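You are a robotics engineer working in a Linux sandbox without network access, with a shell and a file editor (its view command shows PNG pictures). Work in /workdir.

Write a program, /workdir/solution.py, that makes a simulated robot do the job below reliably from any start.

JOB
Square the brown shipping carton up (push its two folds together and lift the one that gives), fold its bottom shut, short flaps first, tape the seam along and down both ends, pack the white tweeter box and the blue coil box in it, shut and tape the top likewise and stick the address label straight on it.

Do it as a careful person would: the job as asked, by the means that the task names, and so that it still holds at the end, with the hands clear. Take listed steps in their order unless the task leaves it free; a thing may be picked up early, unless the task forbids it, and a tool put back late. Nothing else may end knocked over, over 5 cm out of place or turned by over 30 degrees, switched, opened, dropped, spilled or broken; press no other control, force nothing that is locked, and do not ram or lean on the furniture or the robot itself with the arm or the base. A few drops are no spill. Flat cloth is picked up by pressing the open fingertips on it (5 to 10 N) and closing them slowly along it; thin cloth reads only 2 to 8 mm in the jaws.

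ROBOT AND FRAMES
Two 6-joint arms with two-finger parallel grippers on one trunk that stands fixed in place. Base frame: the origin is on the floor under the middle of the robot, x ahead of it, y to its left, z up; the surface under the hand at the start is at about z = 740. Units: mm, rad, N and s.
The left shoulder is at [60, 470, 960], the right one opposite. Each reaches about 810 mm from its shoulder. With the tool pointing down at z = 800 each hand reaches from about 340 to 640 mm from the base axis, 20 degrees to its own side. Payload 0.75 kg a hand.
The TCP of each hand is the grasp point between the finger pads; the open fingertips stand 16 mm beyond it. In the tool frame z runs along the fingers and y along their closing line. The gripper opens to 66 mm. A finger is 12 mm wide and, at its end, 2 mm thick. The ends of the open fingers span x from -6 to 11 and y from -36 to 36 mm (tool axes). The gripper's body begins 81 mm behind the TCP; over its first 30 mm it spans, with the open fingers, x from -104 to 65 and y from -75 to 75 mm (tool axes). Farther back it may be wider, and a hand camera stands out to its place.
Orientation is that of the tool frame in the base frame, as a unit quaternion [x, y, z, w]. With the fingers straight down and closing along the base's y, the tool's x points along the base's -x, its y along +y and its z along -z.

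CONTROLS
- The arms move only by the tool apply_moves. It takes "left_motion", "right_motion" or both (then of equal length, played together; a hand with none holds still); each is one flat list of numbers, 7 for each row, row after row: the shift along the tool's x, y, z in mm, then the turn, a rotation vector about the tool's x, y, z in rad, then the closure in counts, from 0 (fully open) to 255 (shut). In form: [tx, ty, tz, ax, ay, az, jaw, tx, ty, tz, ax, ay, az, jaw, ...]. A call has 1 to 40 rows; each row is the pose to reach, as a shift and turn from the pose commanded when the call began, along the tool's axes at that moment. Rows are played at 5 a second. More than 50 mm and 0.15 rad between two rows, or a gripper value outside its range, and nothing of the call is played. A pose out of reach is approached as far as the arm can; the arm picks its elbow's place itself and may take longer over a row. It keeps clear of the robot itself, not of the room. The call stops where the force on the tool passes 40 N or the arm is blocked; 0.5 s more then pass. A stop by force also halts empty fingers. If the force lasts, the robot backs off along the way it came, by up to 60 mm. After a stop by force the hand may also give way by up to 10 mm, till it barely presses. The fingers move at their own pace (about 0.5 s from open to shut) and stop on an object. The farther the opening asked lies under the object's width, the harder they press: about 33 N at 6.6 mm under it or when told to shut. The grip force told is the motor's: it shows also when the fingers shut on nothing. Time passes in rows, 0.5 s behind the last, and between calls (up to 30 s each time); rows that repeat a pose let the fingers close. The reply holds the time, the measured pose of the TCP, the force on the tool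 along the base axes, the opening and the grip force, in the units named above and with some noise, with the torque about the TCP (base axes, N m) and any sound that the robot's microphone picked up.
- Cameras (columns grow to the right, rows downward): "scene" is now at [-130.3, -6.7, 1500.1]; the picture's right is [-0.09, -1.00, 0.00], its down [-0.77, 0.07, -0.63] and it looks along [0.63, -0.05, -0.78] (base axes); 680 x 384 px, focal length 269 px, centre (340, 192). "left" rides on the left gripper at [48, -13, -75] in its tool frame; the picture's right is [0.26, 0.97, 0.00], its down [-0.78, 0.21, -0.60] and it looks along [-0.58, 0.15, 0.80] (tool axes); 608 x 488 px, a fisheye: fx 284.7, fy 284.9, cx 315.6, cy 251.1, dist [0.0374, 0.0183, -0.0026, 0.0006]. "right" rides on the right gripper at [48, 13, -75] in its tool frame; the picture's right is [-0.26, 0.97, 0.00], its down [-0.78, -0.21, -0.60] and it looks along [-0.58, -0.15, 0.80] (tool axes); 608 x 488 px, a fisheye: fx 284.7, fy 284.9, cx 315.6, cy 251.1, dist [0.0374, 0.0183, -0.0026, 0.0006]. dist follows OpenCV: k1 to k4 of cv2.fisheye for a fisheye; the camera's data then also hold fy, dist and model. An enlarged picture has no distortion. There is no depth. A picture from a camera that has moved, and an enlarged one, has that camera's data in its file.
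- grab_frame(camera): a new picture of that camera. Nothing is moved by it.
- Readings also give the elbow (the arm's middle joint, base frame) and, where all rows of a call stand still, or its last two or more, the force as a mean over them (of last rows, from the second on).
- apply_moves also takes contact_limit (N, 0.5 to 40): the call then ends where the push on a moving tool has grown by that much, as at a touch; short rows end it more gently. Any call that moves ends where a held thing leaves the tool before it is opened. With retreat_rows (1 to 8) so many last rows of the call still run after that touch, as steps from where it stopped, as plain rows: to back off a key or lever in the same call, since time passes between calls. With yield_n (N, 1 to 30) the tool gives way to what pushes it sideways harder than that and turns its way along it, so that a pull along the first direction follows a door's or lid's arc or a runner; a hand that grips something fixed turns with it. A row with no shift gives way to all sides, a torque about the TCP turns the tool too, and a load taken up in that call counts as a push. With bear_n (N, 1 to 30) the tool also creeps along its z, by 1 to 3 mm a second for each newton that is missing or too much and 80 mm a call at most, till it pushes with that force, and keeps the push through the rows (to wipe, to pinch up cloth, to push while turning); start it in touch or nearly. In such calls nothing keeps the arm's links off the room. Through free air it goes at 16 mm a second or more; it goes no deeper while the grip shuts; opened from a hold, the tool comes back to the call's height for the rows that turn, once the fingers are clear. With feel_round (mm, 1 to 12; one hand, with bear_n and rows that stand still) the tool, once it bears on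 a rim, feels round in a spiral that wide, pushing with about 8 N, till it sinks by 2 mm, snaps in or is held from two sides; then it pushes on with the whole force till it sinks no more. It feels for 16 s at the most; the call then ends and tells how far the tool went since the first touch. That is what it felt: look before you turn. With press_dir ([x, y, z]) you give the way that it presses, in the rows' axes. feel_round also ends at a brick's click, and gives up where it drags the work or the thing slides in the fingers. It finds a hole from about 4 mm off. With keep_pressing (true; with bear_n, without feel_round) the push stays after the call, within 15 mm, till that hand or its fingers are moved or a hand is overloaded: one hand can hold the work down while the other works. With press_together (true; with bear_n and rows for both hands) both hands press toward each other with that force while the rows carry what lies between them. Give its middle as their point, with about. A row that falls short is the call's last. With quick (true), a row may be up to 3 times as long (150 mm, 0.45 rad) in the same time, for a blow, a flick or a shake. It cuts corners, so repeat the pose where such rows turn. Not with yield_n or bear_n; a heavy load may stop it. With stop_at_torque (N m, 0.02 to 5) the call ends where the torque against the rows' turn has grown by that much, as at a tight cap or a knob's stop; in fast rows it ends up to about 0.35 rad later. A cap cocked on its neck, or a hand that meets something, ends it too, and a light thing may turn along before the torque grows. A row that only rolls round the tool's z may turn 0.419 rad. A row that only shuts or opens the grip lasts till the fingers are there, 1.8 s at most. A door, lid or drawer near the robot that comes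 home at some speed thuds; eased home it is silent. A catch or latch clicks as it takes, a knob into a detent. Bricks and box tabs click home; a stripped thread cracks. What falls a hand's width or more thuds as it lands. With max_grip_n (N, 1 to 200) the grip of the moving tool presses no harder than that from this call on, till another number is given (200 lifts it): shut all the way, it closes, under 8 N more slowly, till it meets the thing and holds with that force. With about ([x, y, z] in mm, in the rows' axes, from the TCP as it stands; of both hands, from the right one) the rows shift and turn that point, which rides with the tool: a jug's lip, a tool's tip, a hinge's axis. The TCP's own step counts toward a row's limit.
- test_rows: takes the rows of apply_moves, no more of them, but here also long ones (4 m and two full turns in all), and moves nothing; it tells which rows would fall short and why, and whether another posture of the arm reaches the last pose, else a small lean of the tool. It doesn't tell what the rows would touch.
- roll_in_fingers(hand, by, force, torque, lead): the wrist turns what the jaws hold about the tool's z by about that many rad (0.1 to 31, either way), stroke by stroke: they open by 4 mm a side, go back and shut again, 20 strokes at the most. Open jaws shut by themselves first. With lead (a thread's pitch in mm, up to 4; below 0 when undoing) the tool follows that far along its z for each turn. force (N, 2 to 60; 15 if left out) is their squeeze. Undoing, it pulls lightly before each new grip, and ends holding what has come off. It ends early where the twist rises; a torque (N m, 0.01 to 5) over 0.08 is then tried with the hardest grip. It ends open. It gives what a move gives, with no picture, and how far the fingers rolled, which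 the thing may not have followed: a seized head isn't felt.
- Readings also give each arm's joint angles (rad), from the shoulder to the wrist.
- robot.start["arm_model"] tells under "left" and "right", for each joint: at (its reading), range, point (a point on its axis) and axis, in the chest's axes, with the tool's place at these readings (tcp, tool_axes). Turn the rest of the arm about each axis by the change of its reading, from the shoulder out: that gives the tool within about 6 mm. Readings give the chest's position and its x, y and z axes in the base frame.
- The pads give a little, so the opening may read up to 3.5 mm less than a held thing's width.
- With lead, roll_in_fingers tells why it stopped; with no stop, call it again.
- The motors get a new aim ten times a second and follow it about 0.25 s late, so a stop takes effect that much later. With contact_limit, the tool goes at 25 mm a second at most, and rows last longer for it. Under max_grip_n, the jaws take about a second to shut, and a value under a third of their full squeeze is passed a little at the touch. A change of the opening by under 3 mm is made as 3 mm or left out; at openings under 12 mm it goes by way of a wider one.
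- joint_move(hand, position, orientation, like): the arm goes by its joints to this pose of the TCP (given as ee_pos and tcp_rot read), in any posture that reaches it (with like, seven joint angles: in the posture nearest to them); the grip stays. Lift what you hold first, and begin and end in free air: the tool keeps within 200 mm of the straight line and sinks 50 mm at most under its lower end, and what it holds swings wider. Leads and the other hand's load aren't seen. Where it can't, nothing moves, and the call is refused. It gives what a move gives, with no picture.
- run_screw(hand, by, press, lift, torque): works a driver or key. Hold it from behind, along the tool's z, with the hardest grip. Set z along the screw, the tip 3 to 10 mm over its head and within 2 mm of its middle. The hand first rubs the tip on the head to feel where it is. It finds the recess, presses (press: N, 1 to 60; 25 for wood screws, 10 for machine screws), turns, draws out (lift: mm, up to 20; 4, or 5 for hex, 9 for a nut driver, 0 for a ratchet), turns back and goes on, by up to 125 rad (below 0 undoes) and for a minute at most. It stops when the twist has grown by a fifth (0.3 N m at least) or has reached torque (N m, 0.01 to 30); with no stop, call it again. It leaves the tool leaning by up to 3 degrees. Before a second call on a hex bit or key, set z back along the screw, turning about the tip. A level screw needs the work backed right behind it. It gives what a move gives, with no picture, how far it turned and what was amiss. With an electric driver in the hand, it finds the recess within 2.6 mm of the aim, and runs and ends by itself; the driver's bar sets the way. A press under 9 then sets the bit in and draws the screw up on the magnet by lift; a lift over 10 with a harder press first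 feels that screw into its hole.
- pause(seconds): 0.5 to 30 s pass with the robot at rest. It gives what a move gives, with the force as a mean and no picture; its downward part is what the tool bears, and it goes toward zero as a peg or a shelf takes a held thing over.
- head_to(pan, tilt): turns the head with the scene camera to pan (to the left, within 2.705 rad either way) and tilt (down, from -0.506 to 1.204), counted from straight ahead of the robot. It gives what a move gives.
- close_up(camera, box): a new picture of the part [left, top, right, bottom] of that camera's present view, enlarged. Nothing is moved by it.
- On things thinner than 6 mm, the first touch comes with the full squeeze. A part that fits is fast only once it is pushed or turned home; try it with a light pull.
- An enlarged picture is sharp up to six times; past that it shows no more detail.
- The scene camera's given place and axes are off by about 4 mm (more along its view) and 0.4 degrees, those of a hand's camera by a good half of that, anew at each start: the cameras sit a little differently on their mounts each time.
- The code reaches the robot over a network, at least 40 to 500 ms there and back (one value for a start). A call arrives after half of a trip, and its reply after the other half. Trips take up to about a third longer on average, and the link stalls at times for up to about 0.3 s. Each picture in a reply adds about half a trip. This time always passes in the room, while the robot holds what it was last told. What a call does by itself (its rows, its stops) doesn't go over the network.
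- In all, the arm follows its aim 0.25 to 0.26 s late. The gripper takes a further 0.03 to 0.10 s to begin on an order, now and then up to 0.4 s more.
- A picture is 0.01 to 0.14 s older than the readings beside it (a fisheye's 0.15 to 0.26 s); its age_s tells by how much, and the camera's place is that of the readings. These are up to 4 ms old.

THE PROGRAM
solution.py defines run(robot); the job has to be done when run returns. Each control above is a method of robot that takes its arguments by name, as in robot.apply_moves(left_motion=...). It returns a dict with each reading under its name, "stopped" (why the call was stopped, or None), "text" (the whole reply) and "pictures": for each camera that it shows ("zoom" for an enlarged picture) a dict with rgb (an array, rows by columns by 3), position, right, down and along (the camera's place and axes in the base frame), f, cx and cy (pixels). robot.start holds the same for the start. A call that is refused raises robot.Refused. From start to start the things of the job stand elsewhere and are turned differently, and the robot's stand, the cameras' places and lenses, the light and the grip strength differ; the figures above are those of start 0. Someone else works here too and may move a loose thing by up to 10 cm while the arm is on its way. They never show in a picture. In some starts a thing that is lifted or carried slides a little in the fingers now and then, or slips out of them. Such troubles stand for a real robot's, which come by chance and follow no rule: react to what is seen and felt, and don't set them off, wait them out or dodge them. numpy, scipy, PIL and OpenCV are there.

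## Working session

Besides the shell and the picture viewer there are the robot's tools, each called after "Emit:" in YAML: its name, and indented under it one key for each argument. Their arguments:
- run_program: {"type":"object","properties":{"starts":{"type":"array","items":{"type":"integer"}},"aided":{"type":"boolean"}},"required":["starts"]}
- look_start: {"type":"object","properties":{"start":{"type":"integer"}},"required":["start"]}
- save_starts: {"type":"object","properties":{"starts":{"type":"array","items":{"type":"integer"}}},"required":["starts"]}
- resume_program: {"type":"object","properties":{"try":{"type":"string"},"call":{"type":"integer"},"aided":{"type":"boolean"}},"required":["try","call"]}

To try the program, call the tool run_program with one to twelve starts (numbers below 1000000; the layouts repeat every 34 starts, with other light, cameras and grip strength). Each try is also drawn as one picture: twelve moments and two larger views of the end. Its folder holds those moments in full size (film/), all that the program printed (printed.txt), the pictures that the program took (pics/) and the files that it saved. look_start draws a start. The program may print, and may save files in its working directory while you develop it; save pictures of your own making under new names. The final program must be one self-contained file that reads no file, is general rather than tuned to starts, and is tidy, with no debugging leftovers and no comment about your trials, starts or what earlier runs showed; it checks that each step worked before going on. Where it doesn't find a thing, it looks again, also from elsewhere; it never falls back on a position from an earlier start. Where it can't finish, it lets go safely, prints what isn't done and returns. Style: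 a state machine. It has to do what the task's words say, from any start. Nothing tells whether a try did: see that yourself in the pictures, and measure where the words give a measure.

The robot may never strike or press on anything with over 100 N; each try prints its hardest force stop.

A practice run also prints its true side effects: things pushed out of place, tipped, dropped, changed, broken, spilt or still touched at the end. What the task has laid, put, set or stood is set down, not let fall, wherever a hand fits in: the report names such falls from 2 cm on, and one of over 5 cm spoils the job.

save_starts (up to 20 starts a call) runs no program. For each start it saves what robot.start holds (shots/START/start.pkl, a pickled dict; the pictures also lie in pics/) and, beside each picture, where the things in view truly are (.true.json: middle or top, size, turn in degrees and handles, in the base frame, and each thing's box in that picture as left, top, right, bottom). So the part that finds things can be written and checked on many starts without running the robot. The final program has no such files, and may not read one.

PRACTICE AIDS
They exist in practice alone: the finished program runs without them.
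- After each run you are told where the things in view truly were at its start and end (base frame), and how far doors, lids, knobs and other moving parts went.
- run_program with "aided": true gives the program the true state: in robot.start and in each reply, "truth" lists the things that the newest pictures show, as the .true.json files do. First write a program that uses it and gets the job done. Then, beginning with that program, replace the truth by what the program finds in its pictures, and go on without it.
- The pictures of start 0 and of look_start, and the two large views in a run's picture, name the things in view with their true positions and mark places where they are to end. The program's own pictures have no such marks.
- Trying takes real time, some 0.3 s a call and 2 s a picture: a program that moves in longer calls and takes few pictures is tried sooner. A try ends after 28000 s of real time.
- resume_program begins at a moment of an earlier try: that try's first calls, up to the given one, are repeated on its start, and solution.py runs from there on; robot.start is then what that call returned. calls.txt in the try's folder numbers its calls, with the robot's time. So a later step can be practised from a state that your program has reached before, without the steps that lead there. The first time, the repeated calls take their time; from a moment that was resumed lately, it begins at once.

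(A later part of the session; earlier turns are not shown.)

```bash
cd /workdir; wc -l src/*.py; ls tools x scratch | head -120
```

```text
  245 src/a_geometry.py
  261 src/b_vision.py
   94 src/c_things.py
  193 src/d_rig.py
  259 src/e_scene.py
  203 src/f_plans.py
  183 src/g_planner.py
  392 src/h_job.py
  134 src/z_dev.py
 1964 total
scratch:
D.pkl
cal1.pkl
cal11.pkl
cal23.pkl
cal30.pkl
cal5.pkl
col.py
design.py
fr.py
fr2.py
he.pkl
he.py
he2.py
he3.py
joints.txt
label.pkl
laid.pkl
layouts.pkl
log.txt
m.png
ref1.pkl
ref11.pkl
ref23.pkl
ref30.pkl
ref5.pkl
shorts.pkl
t.py
t1.py
t10.py
t11.py
t12.py
t13.py
t2.py
t20.py
t21.py
t22.py
t23.py
t24.py
t3.py
t4.py
t5.py
t6.py
t7.py
t8.py
t9.py
top.py

tools:
build.py
ed.py
last.sh
lg.sh
lib.py
ls_starts.py
mk.sh
mock.py
mockall.sh
mont.py
sf.py
sh.py
top.py

x:
a.py
b.py
c1.py
d1.py
full.py
```

```bash
cd /workdir; cat src/h_job.py | head -420
```

```text
# ---------------------------------------------------------------- the job

TRIES = 4
# States that go on from another state's hold begin anew with that one.
FALLBACK = {'overbend': 'push_open', 'take_gun': 'hold_flaps', 'tape': 'hold_flaps', 'check_tape': 'hold_flaps'}


class Job:
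    """The state machine. Each state does one step, checks it and returns the next state; after trouble the hands
    let go and the state begins anew, with a fresh look."""

    def __init__(self, robot):
        self.rig = Rig(robot)
        self.scene = Scene(self.rig)
        self.planner = Planner(self.scene)
        self.things, self.arms = self.scene.things, self.rig.arms
        self.on_flaps = True            # the carton stands on its top flaps while its bottom is shut
        self.halves = 0                 # how many halves of the seam are taped
        self.packed = []
        self.tray_home = self.gun_home = self.held_gun = None
        self.left_to_do = ['square the carton', 'shut the bottom', 'pack the boxes', 'shut the top', 'stick the label on',
                           'put the tray back']

    def run(self, state):
        failures = collections.Counter()
        while state:
            step = state.__name__, self.on_flaps, self.halves, len(self.packed)
            try:
                state = state()
            except Trouble as trouble:
                failures[step] += 1
                print(f'{state.__name__}: {trouble}')
                self.let_go()
                state = getattr(self, FALLBACK.get(state.__name__, state.__name__))
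                if failures[step] == TRIES:
                    break
        with contextlib.suppress(Trouble):
            self.scene.park(*HANDS)
        print('Not done: ' + ', '.join(self.left_to_do) + '.' if self.left_to_do else 'The job is done.')

    def let_go(self):
        """Lays the tape gun down if it is held; opens the fingers a little and draws the hands back."""
        if self.held_gun:
            with contextlib.suppress(Trouble):
                self.rig.shift(RIGHT, Z * 40 - Y * 40)
            with contextlib.suppress(Trouble):
                self.lay_gun_down()
        self.scene.free_hands = HANDS
        things = [TABLE_TOP, *self.scene.solids()]
        near = {hand: arm.pose._replace(gap=min(arm.gap + 12, OPEN)) for hand, arm in self.arms.items()
                if clearance(hull(arm.pose), things) < 40}
        for back in (0, 1) if near else ():
            with contextlib.suppress(Trouble):
                self.rig.move({hand: [shifted(pose, back * (Z * 20 - pose.axes[:, 2] * 40))] for hand, pose in near.items()},
                              max_grip_n=200)

    # ------------------------------------------------------------ what several states need

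    @property
    def carton(self):
        return self.things[CARTON].values

    def expect_lying(self, values):
        self.things[CARTON] = Thing(functools.partial(lying_carton, shut=not self.on_flaps), values, [10])

    def expect_standing(self, values, flaps):
        model = functools.partial(standing_carton, on_flaps=self.on_flaps)
        self.things[CARTON] = Thing(model, [*values[:3], 90, *flaps], [3] + [8] * 4)

    def reach_for(self, name, planner):
        def plan_for(values):
            rating, plan = planner(values)
            check(rating > -1, f'the {name} is out of reach')
            return plan

        return self.scene.reach_for(name, plan_for)

    def slide_tray(self, goal):
        """The left hand slides the tray, with what is in it, to the goal."""
        start = self.things[PARTS_TRAY].values
        if norm((goal - start)[:2]) < 12:
            return
        plan = self.reach_for(PARTS_TRAY, lambda values: self.planner.sliding(values, vec(*goal[:2], values[2])))
        self.rig.move(part(plan, 1, 2))
        self.rig.settle(LEFT)
        self.rig.move(part(plan, 2, 3), step=6)
        check(2 < self.rig.grip(LEFT, 0, 12) < 9, "the tray's rim was missed")
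        self.rig.move(part(plan, 3, 4), step=8)
        self.rig.grip(LEFT, 17)
        self.rig.move(part(plan, 4))
        for name in (PARTS_TRAY, *(name for name in BOXES if name in self.things)):
            self.things[name].values = self.things[name].values + at(goal - start, 0)
        self.scene.park(LEFT)
        check(norm((self.scene.locate(PARTS_TRAY).values - goal)[:2]) < 15, 'the tray did not come along')
        for name in BOXES:
            if name in self.things:
                self.scene.glance(name, SCENE, reach=30)

    def squeeze(self, plan):
        """Closes in on the carton from the plan's second poses; gives the rest of the plan, pressing as firmly."""
        self.rig.move(part(plan, 1, 2))
        self.rig.settle(*HANDS)
        way = unit(plan[LEFT][2].place - plan[LEFT][1].place)
        gone = self.rig.advance({LEFT: way, RIGHT: -way}, 30, lag=7, step=2.5)
        check(gone, 'the fingertips do not meet the carton')
        tips = {hand: np.array([pose.place + pose.axes @ TIP for pose in poses]) for hand, poses in plan.items()}
        ways = [unit(right - left) * (gone - 14) for left, right in zip(tips[LEFT], tips[RIGHT])]
        return {hand: [shifted(pose, way * side) for pose, way in zip(plan[hand], ways)][3:]
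                for hand, side in ((LEFT, 1), (RIGHT, -1))}

    def bring(self, goal, will_do):
        """Slides and turns the standing carton, stroke by stroke, toward the goal till its place will do."""
        carrying = functools.partial(self.planner.carrying, on_flaps=self.on_flaps)
        for _ in range(7):
            if will_do(self.scene.locate(CARTON).values):
                return
            end = self.planner.stroke(self.carton[:3], goal, TURNING_SPOTS, body, carrying)
            plan = self.squeeze(self.reach_for(CARTON, lambda values: carrying(values[:3], end)))
            self.rig.move(part(plan, 0, -1), step=8, angle=0.07)
            self.things[CARTON].values[:3] = end
            self.rig.move(part(plan, -1), step=20)
        raise Trouble('the carton does not come to its spot')

    def bring_to_work(self):
        """Makes room, and brings the carton to where both hands can work on it."""
        def will_do(carton):
            return abs(carton[2] + 90) < 30 and self.planner.work_room(carton, self.on_flaps) > 3

        if not will_do(self.scene.locate(CARTON).values):
            if self.planner.free(body(vec(335, -180, -90)), CARTON, FEEDER) < 12:
                self.slide_tray(self.planner.tray_away(self.scene.locate(PARTS_TRAY).values))
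            self.bring(self.planner.work_spot(self.on_flaps), will_do)

    def press_flaps(self, hand, distance, lag):
        """Presses down till the fingertips stall; the long flaps are shut if that is at the height of the walls."""
        self.rig.advance({hand: -Z}, distance, lag)
        height = self.arms[hand].tip[2] - wall_middle(self.on_flaps) - LONG_HINGE
        check(-8 < height < 10, 'the long flaps do not lie shut')

    # ------------------------------------------------------------ states: squaring up

    def survey(self):
        for hand in HANDS:
            self.rig.take_over(hand)
        self.things.clear()
        self.scene.park(*HANDS)
        self.rig.turn_head(-0.35, 0.85)
        self.scene.survey()
        self.scene.calibrate()
        self.tray_home = self.scene.locate(PARTS_TRAY).values.copy()
        return self.make_room

    def make_room(self):
        self.slide_tray(self.planner.tray_away(self.scene.locate(PARTS_TRAY).values))
        return self.lay_out

    def lay_out(self):
        """Slides the flat carton to where both hands reach its folds."""
        for _ in range(6):
            if self.planner.flat_room(self.scene.locate(CARTON).values) > 3:
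                return self.push_open
            end = self.planner.stroke(self.carton, self.planner.flat_spot(self.carton), FLAT_SPOTS, flat_carton, self.planner.dragging)
            plan = self.reach_for(CARTON, lambda values: self.planner.dragging(values, end))
            self.rig.move(part(plan, 1, 2))
            depths = {hand: self.rig.advance({hand: -Z}, 30, lag=3 + 4 * (hand == LEFT)) for hand in plan}
            check(all(depths.values()), 'the fingertips do not meet the carton')
            plan = offset(plan, {hand: Z * (10 - depth) for hand, depth in depths.items()})
            self.rig.move(part(plan, 2, -1), step=8)
            self.things[CARTON].values = end
            self.rig.move(part(plan, -1), step=20)
        raise Trouble('the flat carton does not come to its spot')

    def push_open(self):
        """Pushes the folds together, and lifts the right one till the carton stands square."""
        plan = self.reach_for(CARTON, self.planner.squaring)
        frame, left, right = Frame(opened(self.carton, 0)), self.arms[LEFT], self.arms[RIGHT]
        self.rig.move(part(plan, 1, 2))
        self.rig.settle(*HANDS)
        for hand in HANDS:
            check(self.rig.advance({hand: -Z}, 21, lag=2.5), 'the fingertips do not find the table')
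        self.rig.shift(RIGHT, Z * (right.lag[2] + 7))
        self.rig.settle(RIGHT)
        self.rig.shift(RIGHT, -frame.u * 12)
        check(self.rig.advance({RIGHT: -frame.u}, 48, lag=14, stall=0.3), 'the folds were missed')
        self.rig.move({RIGHT: [shifted(right.aim, Z * 24), shifted(right.aim, Z * 27 - frame.u * 7)]}, step=4)
        fold = (left.aim.place + left.aim.axes @ TIP - frame.middle) @ frame.u
        self.expect_lying([*frame(fold + LENGTH / 2 + 2)[:2], frame.yaw, 86])
        frame = Frame(self.carton)
        self.rig.move({RIGHT: [on_arc(frame, shear, push) for shear, push in
                               ((20, 22), (28, 16), (36, 12), (45, 9), (55, 7), (65, 5), (76, 4), (86, 3))]}, step=10)
        check(self.scene.glance(CARTON, SCENE, reach=30) and self.carton[3] > 70, 'the carton has not risen')
        return self.overbend

    def overbend(self):
        """Bends the creases well past square, and holds them there, so that they spring back to square."""
        frame = Frame(self.carton)
        gone = self.rig.advance({RIGHT: -Z}, 30, lag=3.5)
        check(gone, 'the finger does not meet the carton')
        start = self.arms[RIGHT].aim.place - on_arc(frame, self.carton[3], 0).place
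        self.rig.shift(LEFT, Z * 8 - frame.u * 10)
        self.scene.park(LEFT)
        self.rig.move({RIGHT: [shifted(on_arc(frame, shear, 0), start) for shear in (*range(90, 131, 5), 132)]}, step=10)
        self.rig.wait(90)
        self.rig.move({RIGHT: [on_arc(frame, shear, 3) for shear in (128, 120, 110, 100, 95)] + [on_arc(frame, 90, -5, 70)]}, step=10)
        self.things[CARTON].values[3] = 90
        check(abs(self.scene.locate(CARTON).values[3] - 90) < 6, 'the carton is not square')
        self.left_to_do.remove('square the carton')
        return self.stand_up

    def stand_up(self):
        """Takes the lying carton by its upper long flap, and stands it with that end up."""
        goal = self.planner.work_spot(True) if self.on_flaps else self.planner.pack_spot()
        plan = self.reach_for(CARTON, lambda values: self.planner.raising(values, goal, self.on_flaps))
        self.rig.move(part(plan, 1, 2))
        self.rig.settle(RIGHT)
        self.rig.move(part(plan, 2, 3))
        self.rig.move(part(plan, 3, 4), step=5, rest=5, max_grip_n=200)
        check(0.8 < self.arms[RIGHT].gap < 7, 'the flap was missed')
        self.rig.move(part(plan, 4, 7), step=10, angle=0.07)
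        self.rig.advance({RIGHT: -Z}, 70, step=4)
        self.expect_standing(goal, [0] * 4)
        self.rig.grip(RIGHT, 30)
        self.rig.shift(RIGHT, Z * 75)
        self.scene.park(RIGHT)
        return self.fold_short if self.on_flaps else self.pack

    # ------------------------------------------------------------ states: shutting an end

    def fold_short(self):
        self.bring_to_work()
        plan = self.reach_for(CARTON, lambda values: self.planner.short_flaps(values, self.on_flaps))
        self.rig.move(part(plan, 1, 2), max_grip_n=200)
        self.rig.settle(*HANDS)
        self.rig.move(part(plan, 2, -5), step=8)
        for k in (-5, -4, -3):
            with contextlib.suppress(Stopped):
                self.rig.move(part(plan, k, k + 1), rest=4)
        self.rig.move(part(plan, -3), step=15)
        self.things[CARTON].values[4:6] = 90
        return self.fold_long

    def fold_long(self):
        plan = self.reach_for(CARTON, lambda values: self.planner.long_flaps(values, self.on_flaps))
        self.rig.move(part(plan, 1, 2))
        self.rig.settle(*HANDS)
        self.rig.move(part(plan, 2), step=6)
        for hand in HANDS:
            self.press_flaps(hand, 30, 2.5)
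        self.carton[6:8] = 90
        self.scene.glance(CARTON, SCENE, reach=30)
        left, frame = self.arms[LEFT], Frame(self.carton)
        self.rig.shift(RIGHT, frame.u * 70)
        self.rig.move({LEFT: [shifted(hold_pose(self.carton, self.on_flaps, 12, along, -24 + gap / 2, gap), -left.lag)
                              for along, gap in ((-60, 0), (-66, 16), (-72, 32), (-78, 48))]}, step=4)
        self.rig.advance({LEFT: -Z}, 36)
        self.rig.shift(RIGHT, Z * 90 + frame.u * 30)
        self.press_flaps(LEFT, 30, 1.5)
        return self.take_gun

    def hold_flaps(self):
        """Brings the half of the seam that is not taped to the right, and holds the flaps down with the left hand."""
        self.bring_to_work()
        self.scene.park(RIGHT)
        plan = self.reach_for(CARTON, lambda values: (0, {LEFT: [hold_pose(values, self.on_flaps, up) for up in (70, 15)]}))
        self.rig.move(part(plan, 1))
        self.press_flaps(LEFT, 51, 9)
        return self.take_gun

    def take_gun(self):
        self.scene.free_hands = [RIGHT]
        plan = self.reach_for(TAPE_GUN, self.planner.arming)
        check(self.scene.glance(CARTON, SCENE, reach=30), 'the carton is not where it was held')
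        self.rig.move(part(plan, 1, 2))
        check(15 < self.rig.grip(RIGHT, 0) < 30, "the tape gun's handle was missed")
        found, self.held_gun = self.things.pop(TAPE_GUN).values, IN_LINE
        if self.gun_home is None or apart(found, self.gun_home) > 30:
            self.gun_home = found
        self.rig.move(part(plan, 2), step=15, angle=0.08, rest=4)
        return self.tape

    def lay_gun_down(self):
        poses = gun_plan(self.gun_home)[RIGHT]
        self.rig.move({RIGHT: [*poses[:1:-1], poses[1]._replace(gap=0)]}, step=15, angle=0.08)
        self.rig.grip(RIGHT, OPEN)
        self.things[TAPE_GUN], self.held_gun = Thing(lying_gun, self.gun_home), None
        self.rig.move({RIGHT: poses[:1]})

    def tape(self):
        """Tapes from the middle of the seam to its right end, and down that end."""
        for first, last in ((0, 2), (2, 3), (3, 7), (7, 8), (8, 12)):
            check(self.arms[RIGHT].gap > 15, 'the tape gun is not in the hand')
            self.held_gun = self.scene.measure(RIGHT, self.held_gun, gun)
            self.rig.move(roller_plan(self.carton, self.on_flaps, self.held_gun, ROLLER_WAY[first:last]), step=8, angle=0.06, rest=4)
        self.lay_gun_down()
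        return self.check_tape

    def check_tape(self):
        self.rig.move({LEFT: [hold_pose(self.carton, self.on_flaps, 70)]})
        self.scene.free_hands = HANDS
        frame = Frame(self.scene.locate(CARTON).values)
        top = wall_middle(self.on_flaps) - TABLE + LONG_HINGE
        self.scene.travel(RIGHT, view_pose(self.carton, self.on_flaps), rest=6)
        picture = self.rig.look(RIGHT)
        check(taped(picture, [frame(along, 0, top) for along in range(0, 101, 10)], frame.v), 'the seam is not taped')
        check(taped(picture, [frame(LENGTH / 2 + CARD, 0, top - down) for down in range(15, 41, 5)], frame.v),
              'the tape does not run down the end')
        self.halves += 1
        if self.halves == 1:
            self.carton[2] -= 180
            return self.hold_flaps
        self.halves = 0
        self.left_to_do.pop(0)
        return self.lay_over if self.on_flaps else self.stick_label

    def lay_over(self):
        lying = self.planner.lying_spot(self.scene.locate(CARTON).values[:3])
        plan = self.squeeze(self.reach_for(CARTON, lambda values: self.planner.tipping(values, lying)))
        self.rig.move(plan, step=8, angle=0.06)
        self.on_flaps = False
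        self.expect_lying(lying)
        self.scene.park(*HANDS)
        return self.stand_up

    # ------------------------------------------------------------ states: packing and labelling

    def pack(self):
        name = [name for name in BOXES if name not in self.packed][0]
        floor = TABLE + 4 + sum(BOXES[other][2] for other in self.packed)
        self.scene.locate(CARTON)
        self.slide_tray(self.planner.tray_near(self.scene.locate(PARTS_TRAY).values, self.carton))
        plan = self.reach_for(name, lambda values: self.planner.packing(name, values, self.carton, floor))
        self.rig.settle(RIGHT)
        self.rig.move(part(plan, 1, 2), step=6)
        check(abs(self.rig.grip(RIGHT, 0, 10) - BOXES[name][0]) < 5, f'the {name} box was missed')
        self.rig.move(part(plan, 2, 6), step=15)
        self.rig.move(part(plan, 6), step=3)
        self.rig.grip(RIGHT, OPEN)
        self.rig.move({RIGHT: [plan[RIGHT][4]._replace(gap=OPEN)]})
        self.packed.append(name)
        del self.things[name]
        if len(self.packed) < len(BOXES):
            return self.pack
        self.left_to_do.pop(0)
        return self.fold_short

    def stick_label(self):
        spot = label_spot(self.scene.locate(CARTON).values)
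        self.scene.travel(RIGHT, view_pose(spot, False))
        feeder_at = self.scene.locate(FEEDER).values
        roll = choose((90, -90), lambda roll: min(ease(lay_plan(spot, PINCHED, roll)), self.planner.peeling(feeder_at, roll)[0]),
                      'take the label', 4)
        plan = self.reach_for(FEEDER, lambda values: self.planner.peeling(values, roll))
        self.rig.move(part(plan, 1, 2))
        self.rig.settle(LEFT)
        self.rig.move(part(plan, 2, 3), step=4)
        self.rig.grip(LEFT, 0)
        self.rig.move(part(plan, 4), step=5)
        self.scene.travel(LEFT, lay_plan(spot, PINCHED, roll)[LEFT][0])
        self.scene.travel(RIGHT, view_pose(spot, False))
        held = PINCHED
        for _ in range(2):
            self.rig.settle(LEFT)
            held = self.scene.measure(LEFT, held, label)
            plan = lay_plan(spot, held, roll)
            self.rig.move(part(plan, 0, 1), rest=4)
        self.rig.move(part(plan, 1, 6), step=4)
        self.scene.travel(RIGHT, dab_pose(spot, 20, 70))
        self.dab(spot, 20)
        self.rig.move(part(plan, 6), step=4)
        self.scene.park(LEFT)
        for along in (48, -15, -48):
            self.rig.shift(RIGHT, Z * 30)
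            self.dab(spot, along)
        self.rig.shift(RIGHT, Z * 60)
        self.left_to_do.pop(0)
        return self.tidy_up

    def dab(self, spot, along):
        self.rig.move({RIGHT: [dab_pose(spot, along, 25), dab_pose(spot, along, 8)]})
        self.rig.advance({RIGHT: -Z}, 24, lag=3)

    def tidy_up(self):
        self.scene.park(RIGHT)
        self.slide_tray(self.tray_home)
        self.left_to_do.pop(0)


def run(robot):
    job = Job(robot)
    job.run(job.survey)
```

```bash
cd /workdir; cat src/a_geometry.py src/c_things.py
```

```text
"""Square, fold, tape, pack, shut and label a shipping carton with two arms.

The job is a state machine (class Job, at the end of the file). Things are found by fitting simple solid
models to the pictures; the same fit calibrates the arms and the cameras. Lengths are in mm, and angles
are in degrees except for joint angles and rotation vectors.
"""
import collections
import contextlib
import functools
import itertools
from collections import namedtuple

import cv2
import numpy as np
from scipy.ndimage import map_coordinates
from scipy.spatial.transform import Rotation

# ---------------------------------------------------------------- geometry

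X, Y, Z = np.eye(3)
LEFT, RIGHT = HANDS = 'left', 'right'
TABLE = 740.0


class Trouble(Exception):
    """A step did not go as planned."""


def check(condition, complaint):
    if not condition:
        raise Trouble(complaint)


def vec(*values):
    return np.array(values, float)


def norm(v):
    return float(np.linalg.norm(v))


def unit(v):
    return np.asarray(v, float) / norm(v)


def at(point, z):
    """The point's place on the table, at height z."""
    return vec(point[0], point[1], z)


def matrix(rotvec):
    return cv2.Rodrigues(np.asarray(rotvec, float))[0]


def rotvec(rotation):
    return Rotation.from_matrix(rotation).as_rotvec()


def turn(axis, angle):
    return matrix(unit(axis) * np.radians(angle))


def sin(angle):
    return np.sin(np.radians(angle))


def cos(angle):
    return np.cos(np.radians(angle))


def heading(angle):
    return vec(cos(angle), sin(angle), 0)


def azimuth(v):
    return float(np.degrees(np.arctan2(v[1], v[0])))


def wrap(angle, period=360):
    return (angle + period / 2) % period - period / 2


def ramp(x, low, high):
    return np.clip((x - low) / (high - low), 0, 1)


def tool(toward, tilt=0.0, roll=0.0):
    """Fingers that lean from straight down toward an azimuth; at roll 0 they close across the lean."""
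    return turn(Z, toward) @ turn(Y, -tilt) @ np.diag([-1.0, 1, -1]) @ turn(Z, roll)


def flush(toward, tilt, wall):
    """A leaning tool, rolled so that the edges of its fingertips lie along the wall with the normal `wall`."""
    axes = tool(toward, tilt)
    edge = unit(np.cross(axes[:, 2], wall))
    return np.stack([edge, np.cross(axes[:, 2], edge), axes[:, 2]], 1)


Pose = namedtuple('Pose', 'place axes gap', defaults=[None])
OPEN = 66.0
TIP = vec(0, 0, 16)


def put(point, axes, gap=None, on=TIP):
    """The pose that brings the tool's point `on` to `point`."""
    return Pose(point - axes @ on, axes, gap)


def shifted(pose, by, gap=None):
    return Pose(pose.place + by, pose.axes, pose.gap if gap is None else gap)


def between(a, b, share):
    return Pose(a.place + (b.place - a.place) * share, a.axes @ matrix(rotvec(a.axes.T @ b.axes) * share), b.gap)


class Frame:
    """A thing's axes on the table, from [x, y, yaw, ...]: u along it, v across it."""

    def __init__(self, values):
        self.middle, self.yaw = at(values, TABLE), values[2]
        self.u, self.v = heading(self.yaw), heading(self.yaw + 90)

    def __call__(self, along, across=0.0, up=0.0):
        return self.middle + self.u * along + self.v * across + Z * up


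def apart(a, b):
    """How far two [x, y, yaw, ...] differ; a degree counts as 3 mm."""
    return norm((a[:3] - b[:3]) * vec(1, 1, 3))


def steps(a, b, length, angle):
    """How many steps of at most this length and angle (rad) lead from pose a to pose b."""
    return int(np.ceil(max(norm(b.place - a.place) / length, norm(rotvec(a.axes.T @ b.axes)) / angle, 1e-6)))


# ---------------------------------------------------------------- arm kinematics

SHOULDER = {LEFT: vec(60, 470, 960), RIGHT: vec(60, -470, 960)}
MIRROR = {LEFT: -1, RIGHT: 1}
UPPER_ARM, FOREARM, HAND = vec(59.55, 0, 300), 300.0, 199.7
# The joint ranges, narrowed to keep off the stretched elbow and the straight wrist.
LOWEST = np.radians([-170, -100, 35, -173, 9, -173])
HIGHEST = np.radians([170, 69, 172, 173, 124, 173])
PLATFORM = vec(180, 0, 833)
# Points on the gripper, in tool axes: a finger from its pad outward, the rail, the cameras and the wrist.
FINGER = vec((2, 2, 16), (-14, 13, -10), (11, 13, -10), (-29, 23, -40), (24, 23, -40))
BODY = vec(*itertools.product((-40, 27), (-76, -38, 0, 38, 76), (-72, -102)),
           *itertools.product((-115, -78), (-22, 22), (-90, -135)), (62, -15, -70), (62, 15, -70),
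           *itertools.product((-30, 30), (-30, 30), (-150, -200)))


def about_z(a):
    c, s = np.cos(a), np.sin(a)
    return np.array([[c, -s, 0], [s, c, 0], [0, 0, 1]])


def about_y(a):
    c, s = np.cos(a), np.sin(a)
    return np.array([[c, 0, s], [0, 1, 0], [-s, 0, c]])


def forward(hand, q):
    s = MIRROR[hand]
    upper = about_z(s * q[0]) @ about_y(q[1])
    fore = upper @ about_y(q[2])
    axes = fore @ about_z(s * q[3]) @ about_y(q[4]) @ about_z(s * q[5])
    return Pose(SHOULDER[hand] + upper @ UPPER_ARM + fore[:, 2] * FOREARM + axes[:, 2] * HAND, axes)


def wrist(hand, pose):
    return pose.place - pose.axes[:, 2] * HAND - SHOULDER[hand]


def inverse(hand, pose):
    """Joint angles for the pose; out of reach, the elbow's angle comes out beyond its range."""
    s, w = MIRROR[hand], wrist(hand, pose)
    upper, bend = norm(UPPER_ARM), np.arctan2(UPPER_ARM[0], UPPER_ARM[2])
    c = (w @ w - upper ** 2 - FOREARM ** 2) / (2 * upper * FOREARM)
    elbow = np.arccos(np.clip(c, -1, 1)) - max(c - 1, 0) * 5
    swing = np.arctan2(w[1], w[0])
    lift = np.arctan2(np.hypot(w[0], w[1]), w[2]) - np.arctan2(FOREARM * np.sin(elbow), upper + FOREARM * np.cos(elbow))
    m = (about_z(swing) @ about_y(lift + elbow)).T @ pose.axes
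    return vec(s * swing, lift - bend, elbow + bend, s * np.arctan2(m[1, 2], m[0, 2]),
               np.arccos(np.clip(m[2, 2], -1, 1)), s * np.arctan2(m[2, 1], -m[2, 0]))


def hull(pose):
    """The gripper's outermost points."""
    finger = FINGER + Y * (OPEN if pose.gap is None else pose.gap) / 2
    return pose.place + np.vstack([finger, finger * vec(1, -1, 1), BODY]) @ pose.axes.T


def room(hand, pose):
    """The room, in degrees or steps of 3 mm, that is left to the joints' ends and to the robot's own body."""
    q, w, points = inverse(hand, pose), wrist(hand, pose), hull(pose)
    joints = np.degrees(min((q - LOWEST).min(), (HIGHEST - q).min()))
    platform = np.maximum(points[:, 0] - PLATFORM[0], points[:, 2] - PLATFORM[2]).min() - 5
    return min(joints, (np.hypot(w[0], w[1]) - 175) / 3, platform / 3)


def filled(poses):
    """The poses, with more of them between."""
    path = poses[:1]
    for a, b in zip(poses, poses[1:]):
        n = steps(a, b, 40, 0.2)
        path += [between(a, b, k / n) for k in range(1, n + 1)]
    return path


def ease(plan):
    """The least room along a plan, which gives each hand a list of poses; below 0 it can't be played."""
    least = np.inf
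    for hand, poses in plan.items():
        path = filled(poses)
        jump = np.abs(np.diff([inverse(hand, p) for p in path + path[-1:]], axis=0)).max()
        least = min(least, min(room(hand, p) for p in path), 100 * (1.2 - jump))
    return least


def best(options, rating, enough=8.0):
    """The first option that is rated well enough, else the best one; with its rating."""
    found = (-np.inf, None)
    for option in options:
        found = max(found, (rating(option), option), key=lambda rated: rated[0])
        if found[0] >= enough:
            break
    return found


def choose(options, rating, what, enough=8.0):
    rated, option = best(options, rating, enough)
    check(rated > 0, f'there is no room to {what}')
    return option


def least(ratings):
    """The lowest of the ratings; those after a bad one are not worked out."""
    lowest = np.inf
    for rating in ratings:
        lowest = min(lowest, rating)
        if lowest < 0:
            break
    return lowest


# ---------------------------------------------------------------- the things of the job
# Each model turns [x, y, yaw, ...] into solids.

LENGTH, WIDTH, WALL, FLAP, CARD = 220.0, 150.0, 101.0, 74.0, 3.5
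LONG_HINGE, SHORT_HINGE = 52.0, 48.0            # from the middle of the walls
FLAT_LENGTH, FLAT_WIDTH = 370.0, 252.5
BOXES = {'white': (56.0, 75.0, 48.0), 'blue': (50.0, 85.0, 40.0)}
TRAY, TRAY_FLOOR = (190.0, 140.0, 13.0), TABLE + 5
LABEL, FEEDER_TOP = (115.0, 76.5), TABLE + 75
HANDLE = vec(-234.5, 33.5, 0)                   # in the gun's axes: from the roller, x along the handle
GUN_MIDDLE = TABLE + 29


def placed(values, z, parts):
    axes = turn(Z, values[2])
    return [Solid(at(values, z) + axes @ vec(*offset), axes, shape, colour) for offset, shape, colour in parts]


def flat_carton(values):
    """About its middle; the yaw points from the short top panel to the long one."""
    return placed(values, TABLE, [((-75, 0, 1.75), block(218, FLAT_WIDTH, CARD), 'card'),
                                  ((75, 0, 10.5), block(219, FLAT_WIDTH, CARD), 'card'),
                                  ((0.5, 0, 5.5), block(FLAT_LENGTH - 1, 245, 5), 'card')])


def tube(middle, axes, shear, upper, lower):
    """The opened carton: x runs along the long walls, z along the tube. The flaps at its two ends are folded
    inward by the angles in `upper` and `lower`, in the order -x, +x, -y, +y."""
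    across = heading(shear)
    solids = []
    for k, (offset, along, length, hinge) in enumerate([
            (-X * LENGTH / 2, -across, WIDTH, SHORT_HINGE), (X * LENGTH / 2, across, WIDTH, SHORT_HINGE),
            (-across * WIDTH / 2, X, LENGTH, LONG_HINGE), (across * WIDTH / 2, -X, LENGTH, LONG_HINGE)]):
        out = np.cross(along, Z)
        wall = np.stack([along, -out, Z], 1)
        solids.append(Solid(middle + axes @ (offset + out * CARD / 2), axes @ wall, block(length + 3, CARD, WALL), 'card'))
        for end, angle in ((1, upper[k]), (-1, lower[k])):
            flap = wall @ turn(X, -end * angle)
            place = offset + Z * end * hinge + flap @ vec(0, -CARD / 2, end * FLAP / 2)
            solids.append(Solid(middle + axes @ place, axes @ flap, block(length - 4, CARD, FLAP), 'card'))
    return solids


def lying_carton(values, shut=False):
    """About the long wall that it lies on: [x, y, yaw, shear]. Its far end may be shut."""
    middle = Frame(values)(WIDTH / 2 * cos(values[3]), 0, CARD + WIDTH / 2 * sin(values[3]))
    return tube(middle, turn(Z, values[2]) @ turn(X, 90), values[3], [0] * 4, [90 * shut] * 4)


def wall_middle(on_flaps):
    return TABLE + LONG_HINGE + (FLAP if on_flaps else 0.3)


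def standing_carton(values, on_flaps):
    """On its top flaps or on its shut bottom: [x, y, yaw, shear, four upper flap angles]."""
    return tube(at(values, wall_middle(on_flaps)), turn(Z, values[2]), values[3], values[4:8], [90 * (not on_flaps)] * 4)


def tray(values):
    rim = tuple((x * (TRAY[0] / 2 - 13) + 13 * cos(a + b), y * (TRAY[1] / 2 - 13) + 13 * sin(a + b))
                for a, x, y in ((0, 1, 1), (90, -1, 1), (180, -1, -1), (270, 1, -1)) for b in (0, 45, 90))
    return placed(values, TABLE, [((0, 0, 8), prism(rim, 5), 'orange')])


def box(name, values, floor=TRAY_FLOOR):
    width, length, height = BOXES[name]
    top = (0, block(width, length, 1)) if name == 'white' else (12.3, block(43, 45, 1))
    return placed(values, floor, [((0, 0, height / 2 - 0.5), block(width, length, height - 1), name),
                                  ((0, top[0], height - 0.5), top[1], 'bright')])


def feeder(values):
    """About the label's middle; the yaw points from the label's free end into the feeder."""
    return placed(values, TABLE, [((30, 0, 36), block(108, 118, 72), 'dark'), ((0, 0, 75), block(*LABEL, 0.5), 'bright')])


def label(middle, axes):
    return [Solid(middle, axes, block(*LABEL, 0.5), 'bright')]


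def gun(roller, axes):
    """The tape gun about its roller; z points to the side that is up as it lies."""
    plate = prism(((8, -5), (6, 12), (-95, 62), (-172, 62), (-172, 0), (-80, -14)), 3)
    parts = [((-105.5, 59, 1.5), drum(53.7, 47), 'orange'), (HANDLE + X * 3, block(124, 21, 31), 'red'),
             ((0, 0, -27.5), plate, None), ((0, 0, 0), drum(12, 52), None)]
    return [Solid(roller + axes @ vec(*offset), axes, shape, colour) for offset, shape, colour in parts]


def lying_gun(values):
    """About the middle of its handle."""
    axes = turn(Z, values[2])
    return gun(at(values, GUN_MIDDLE) - axes @ HANDLE, axes)
```

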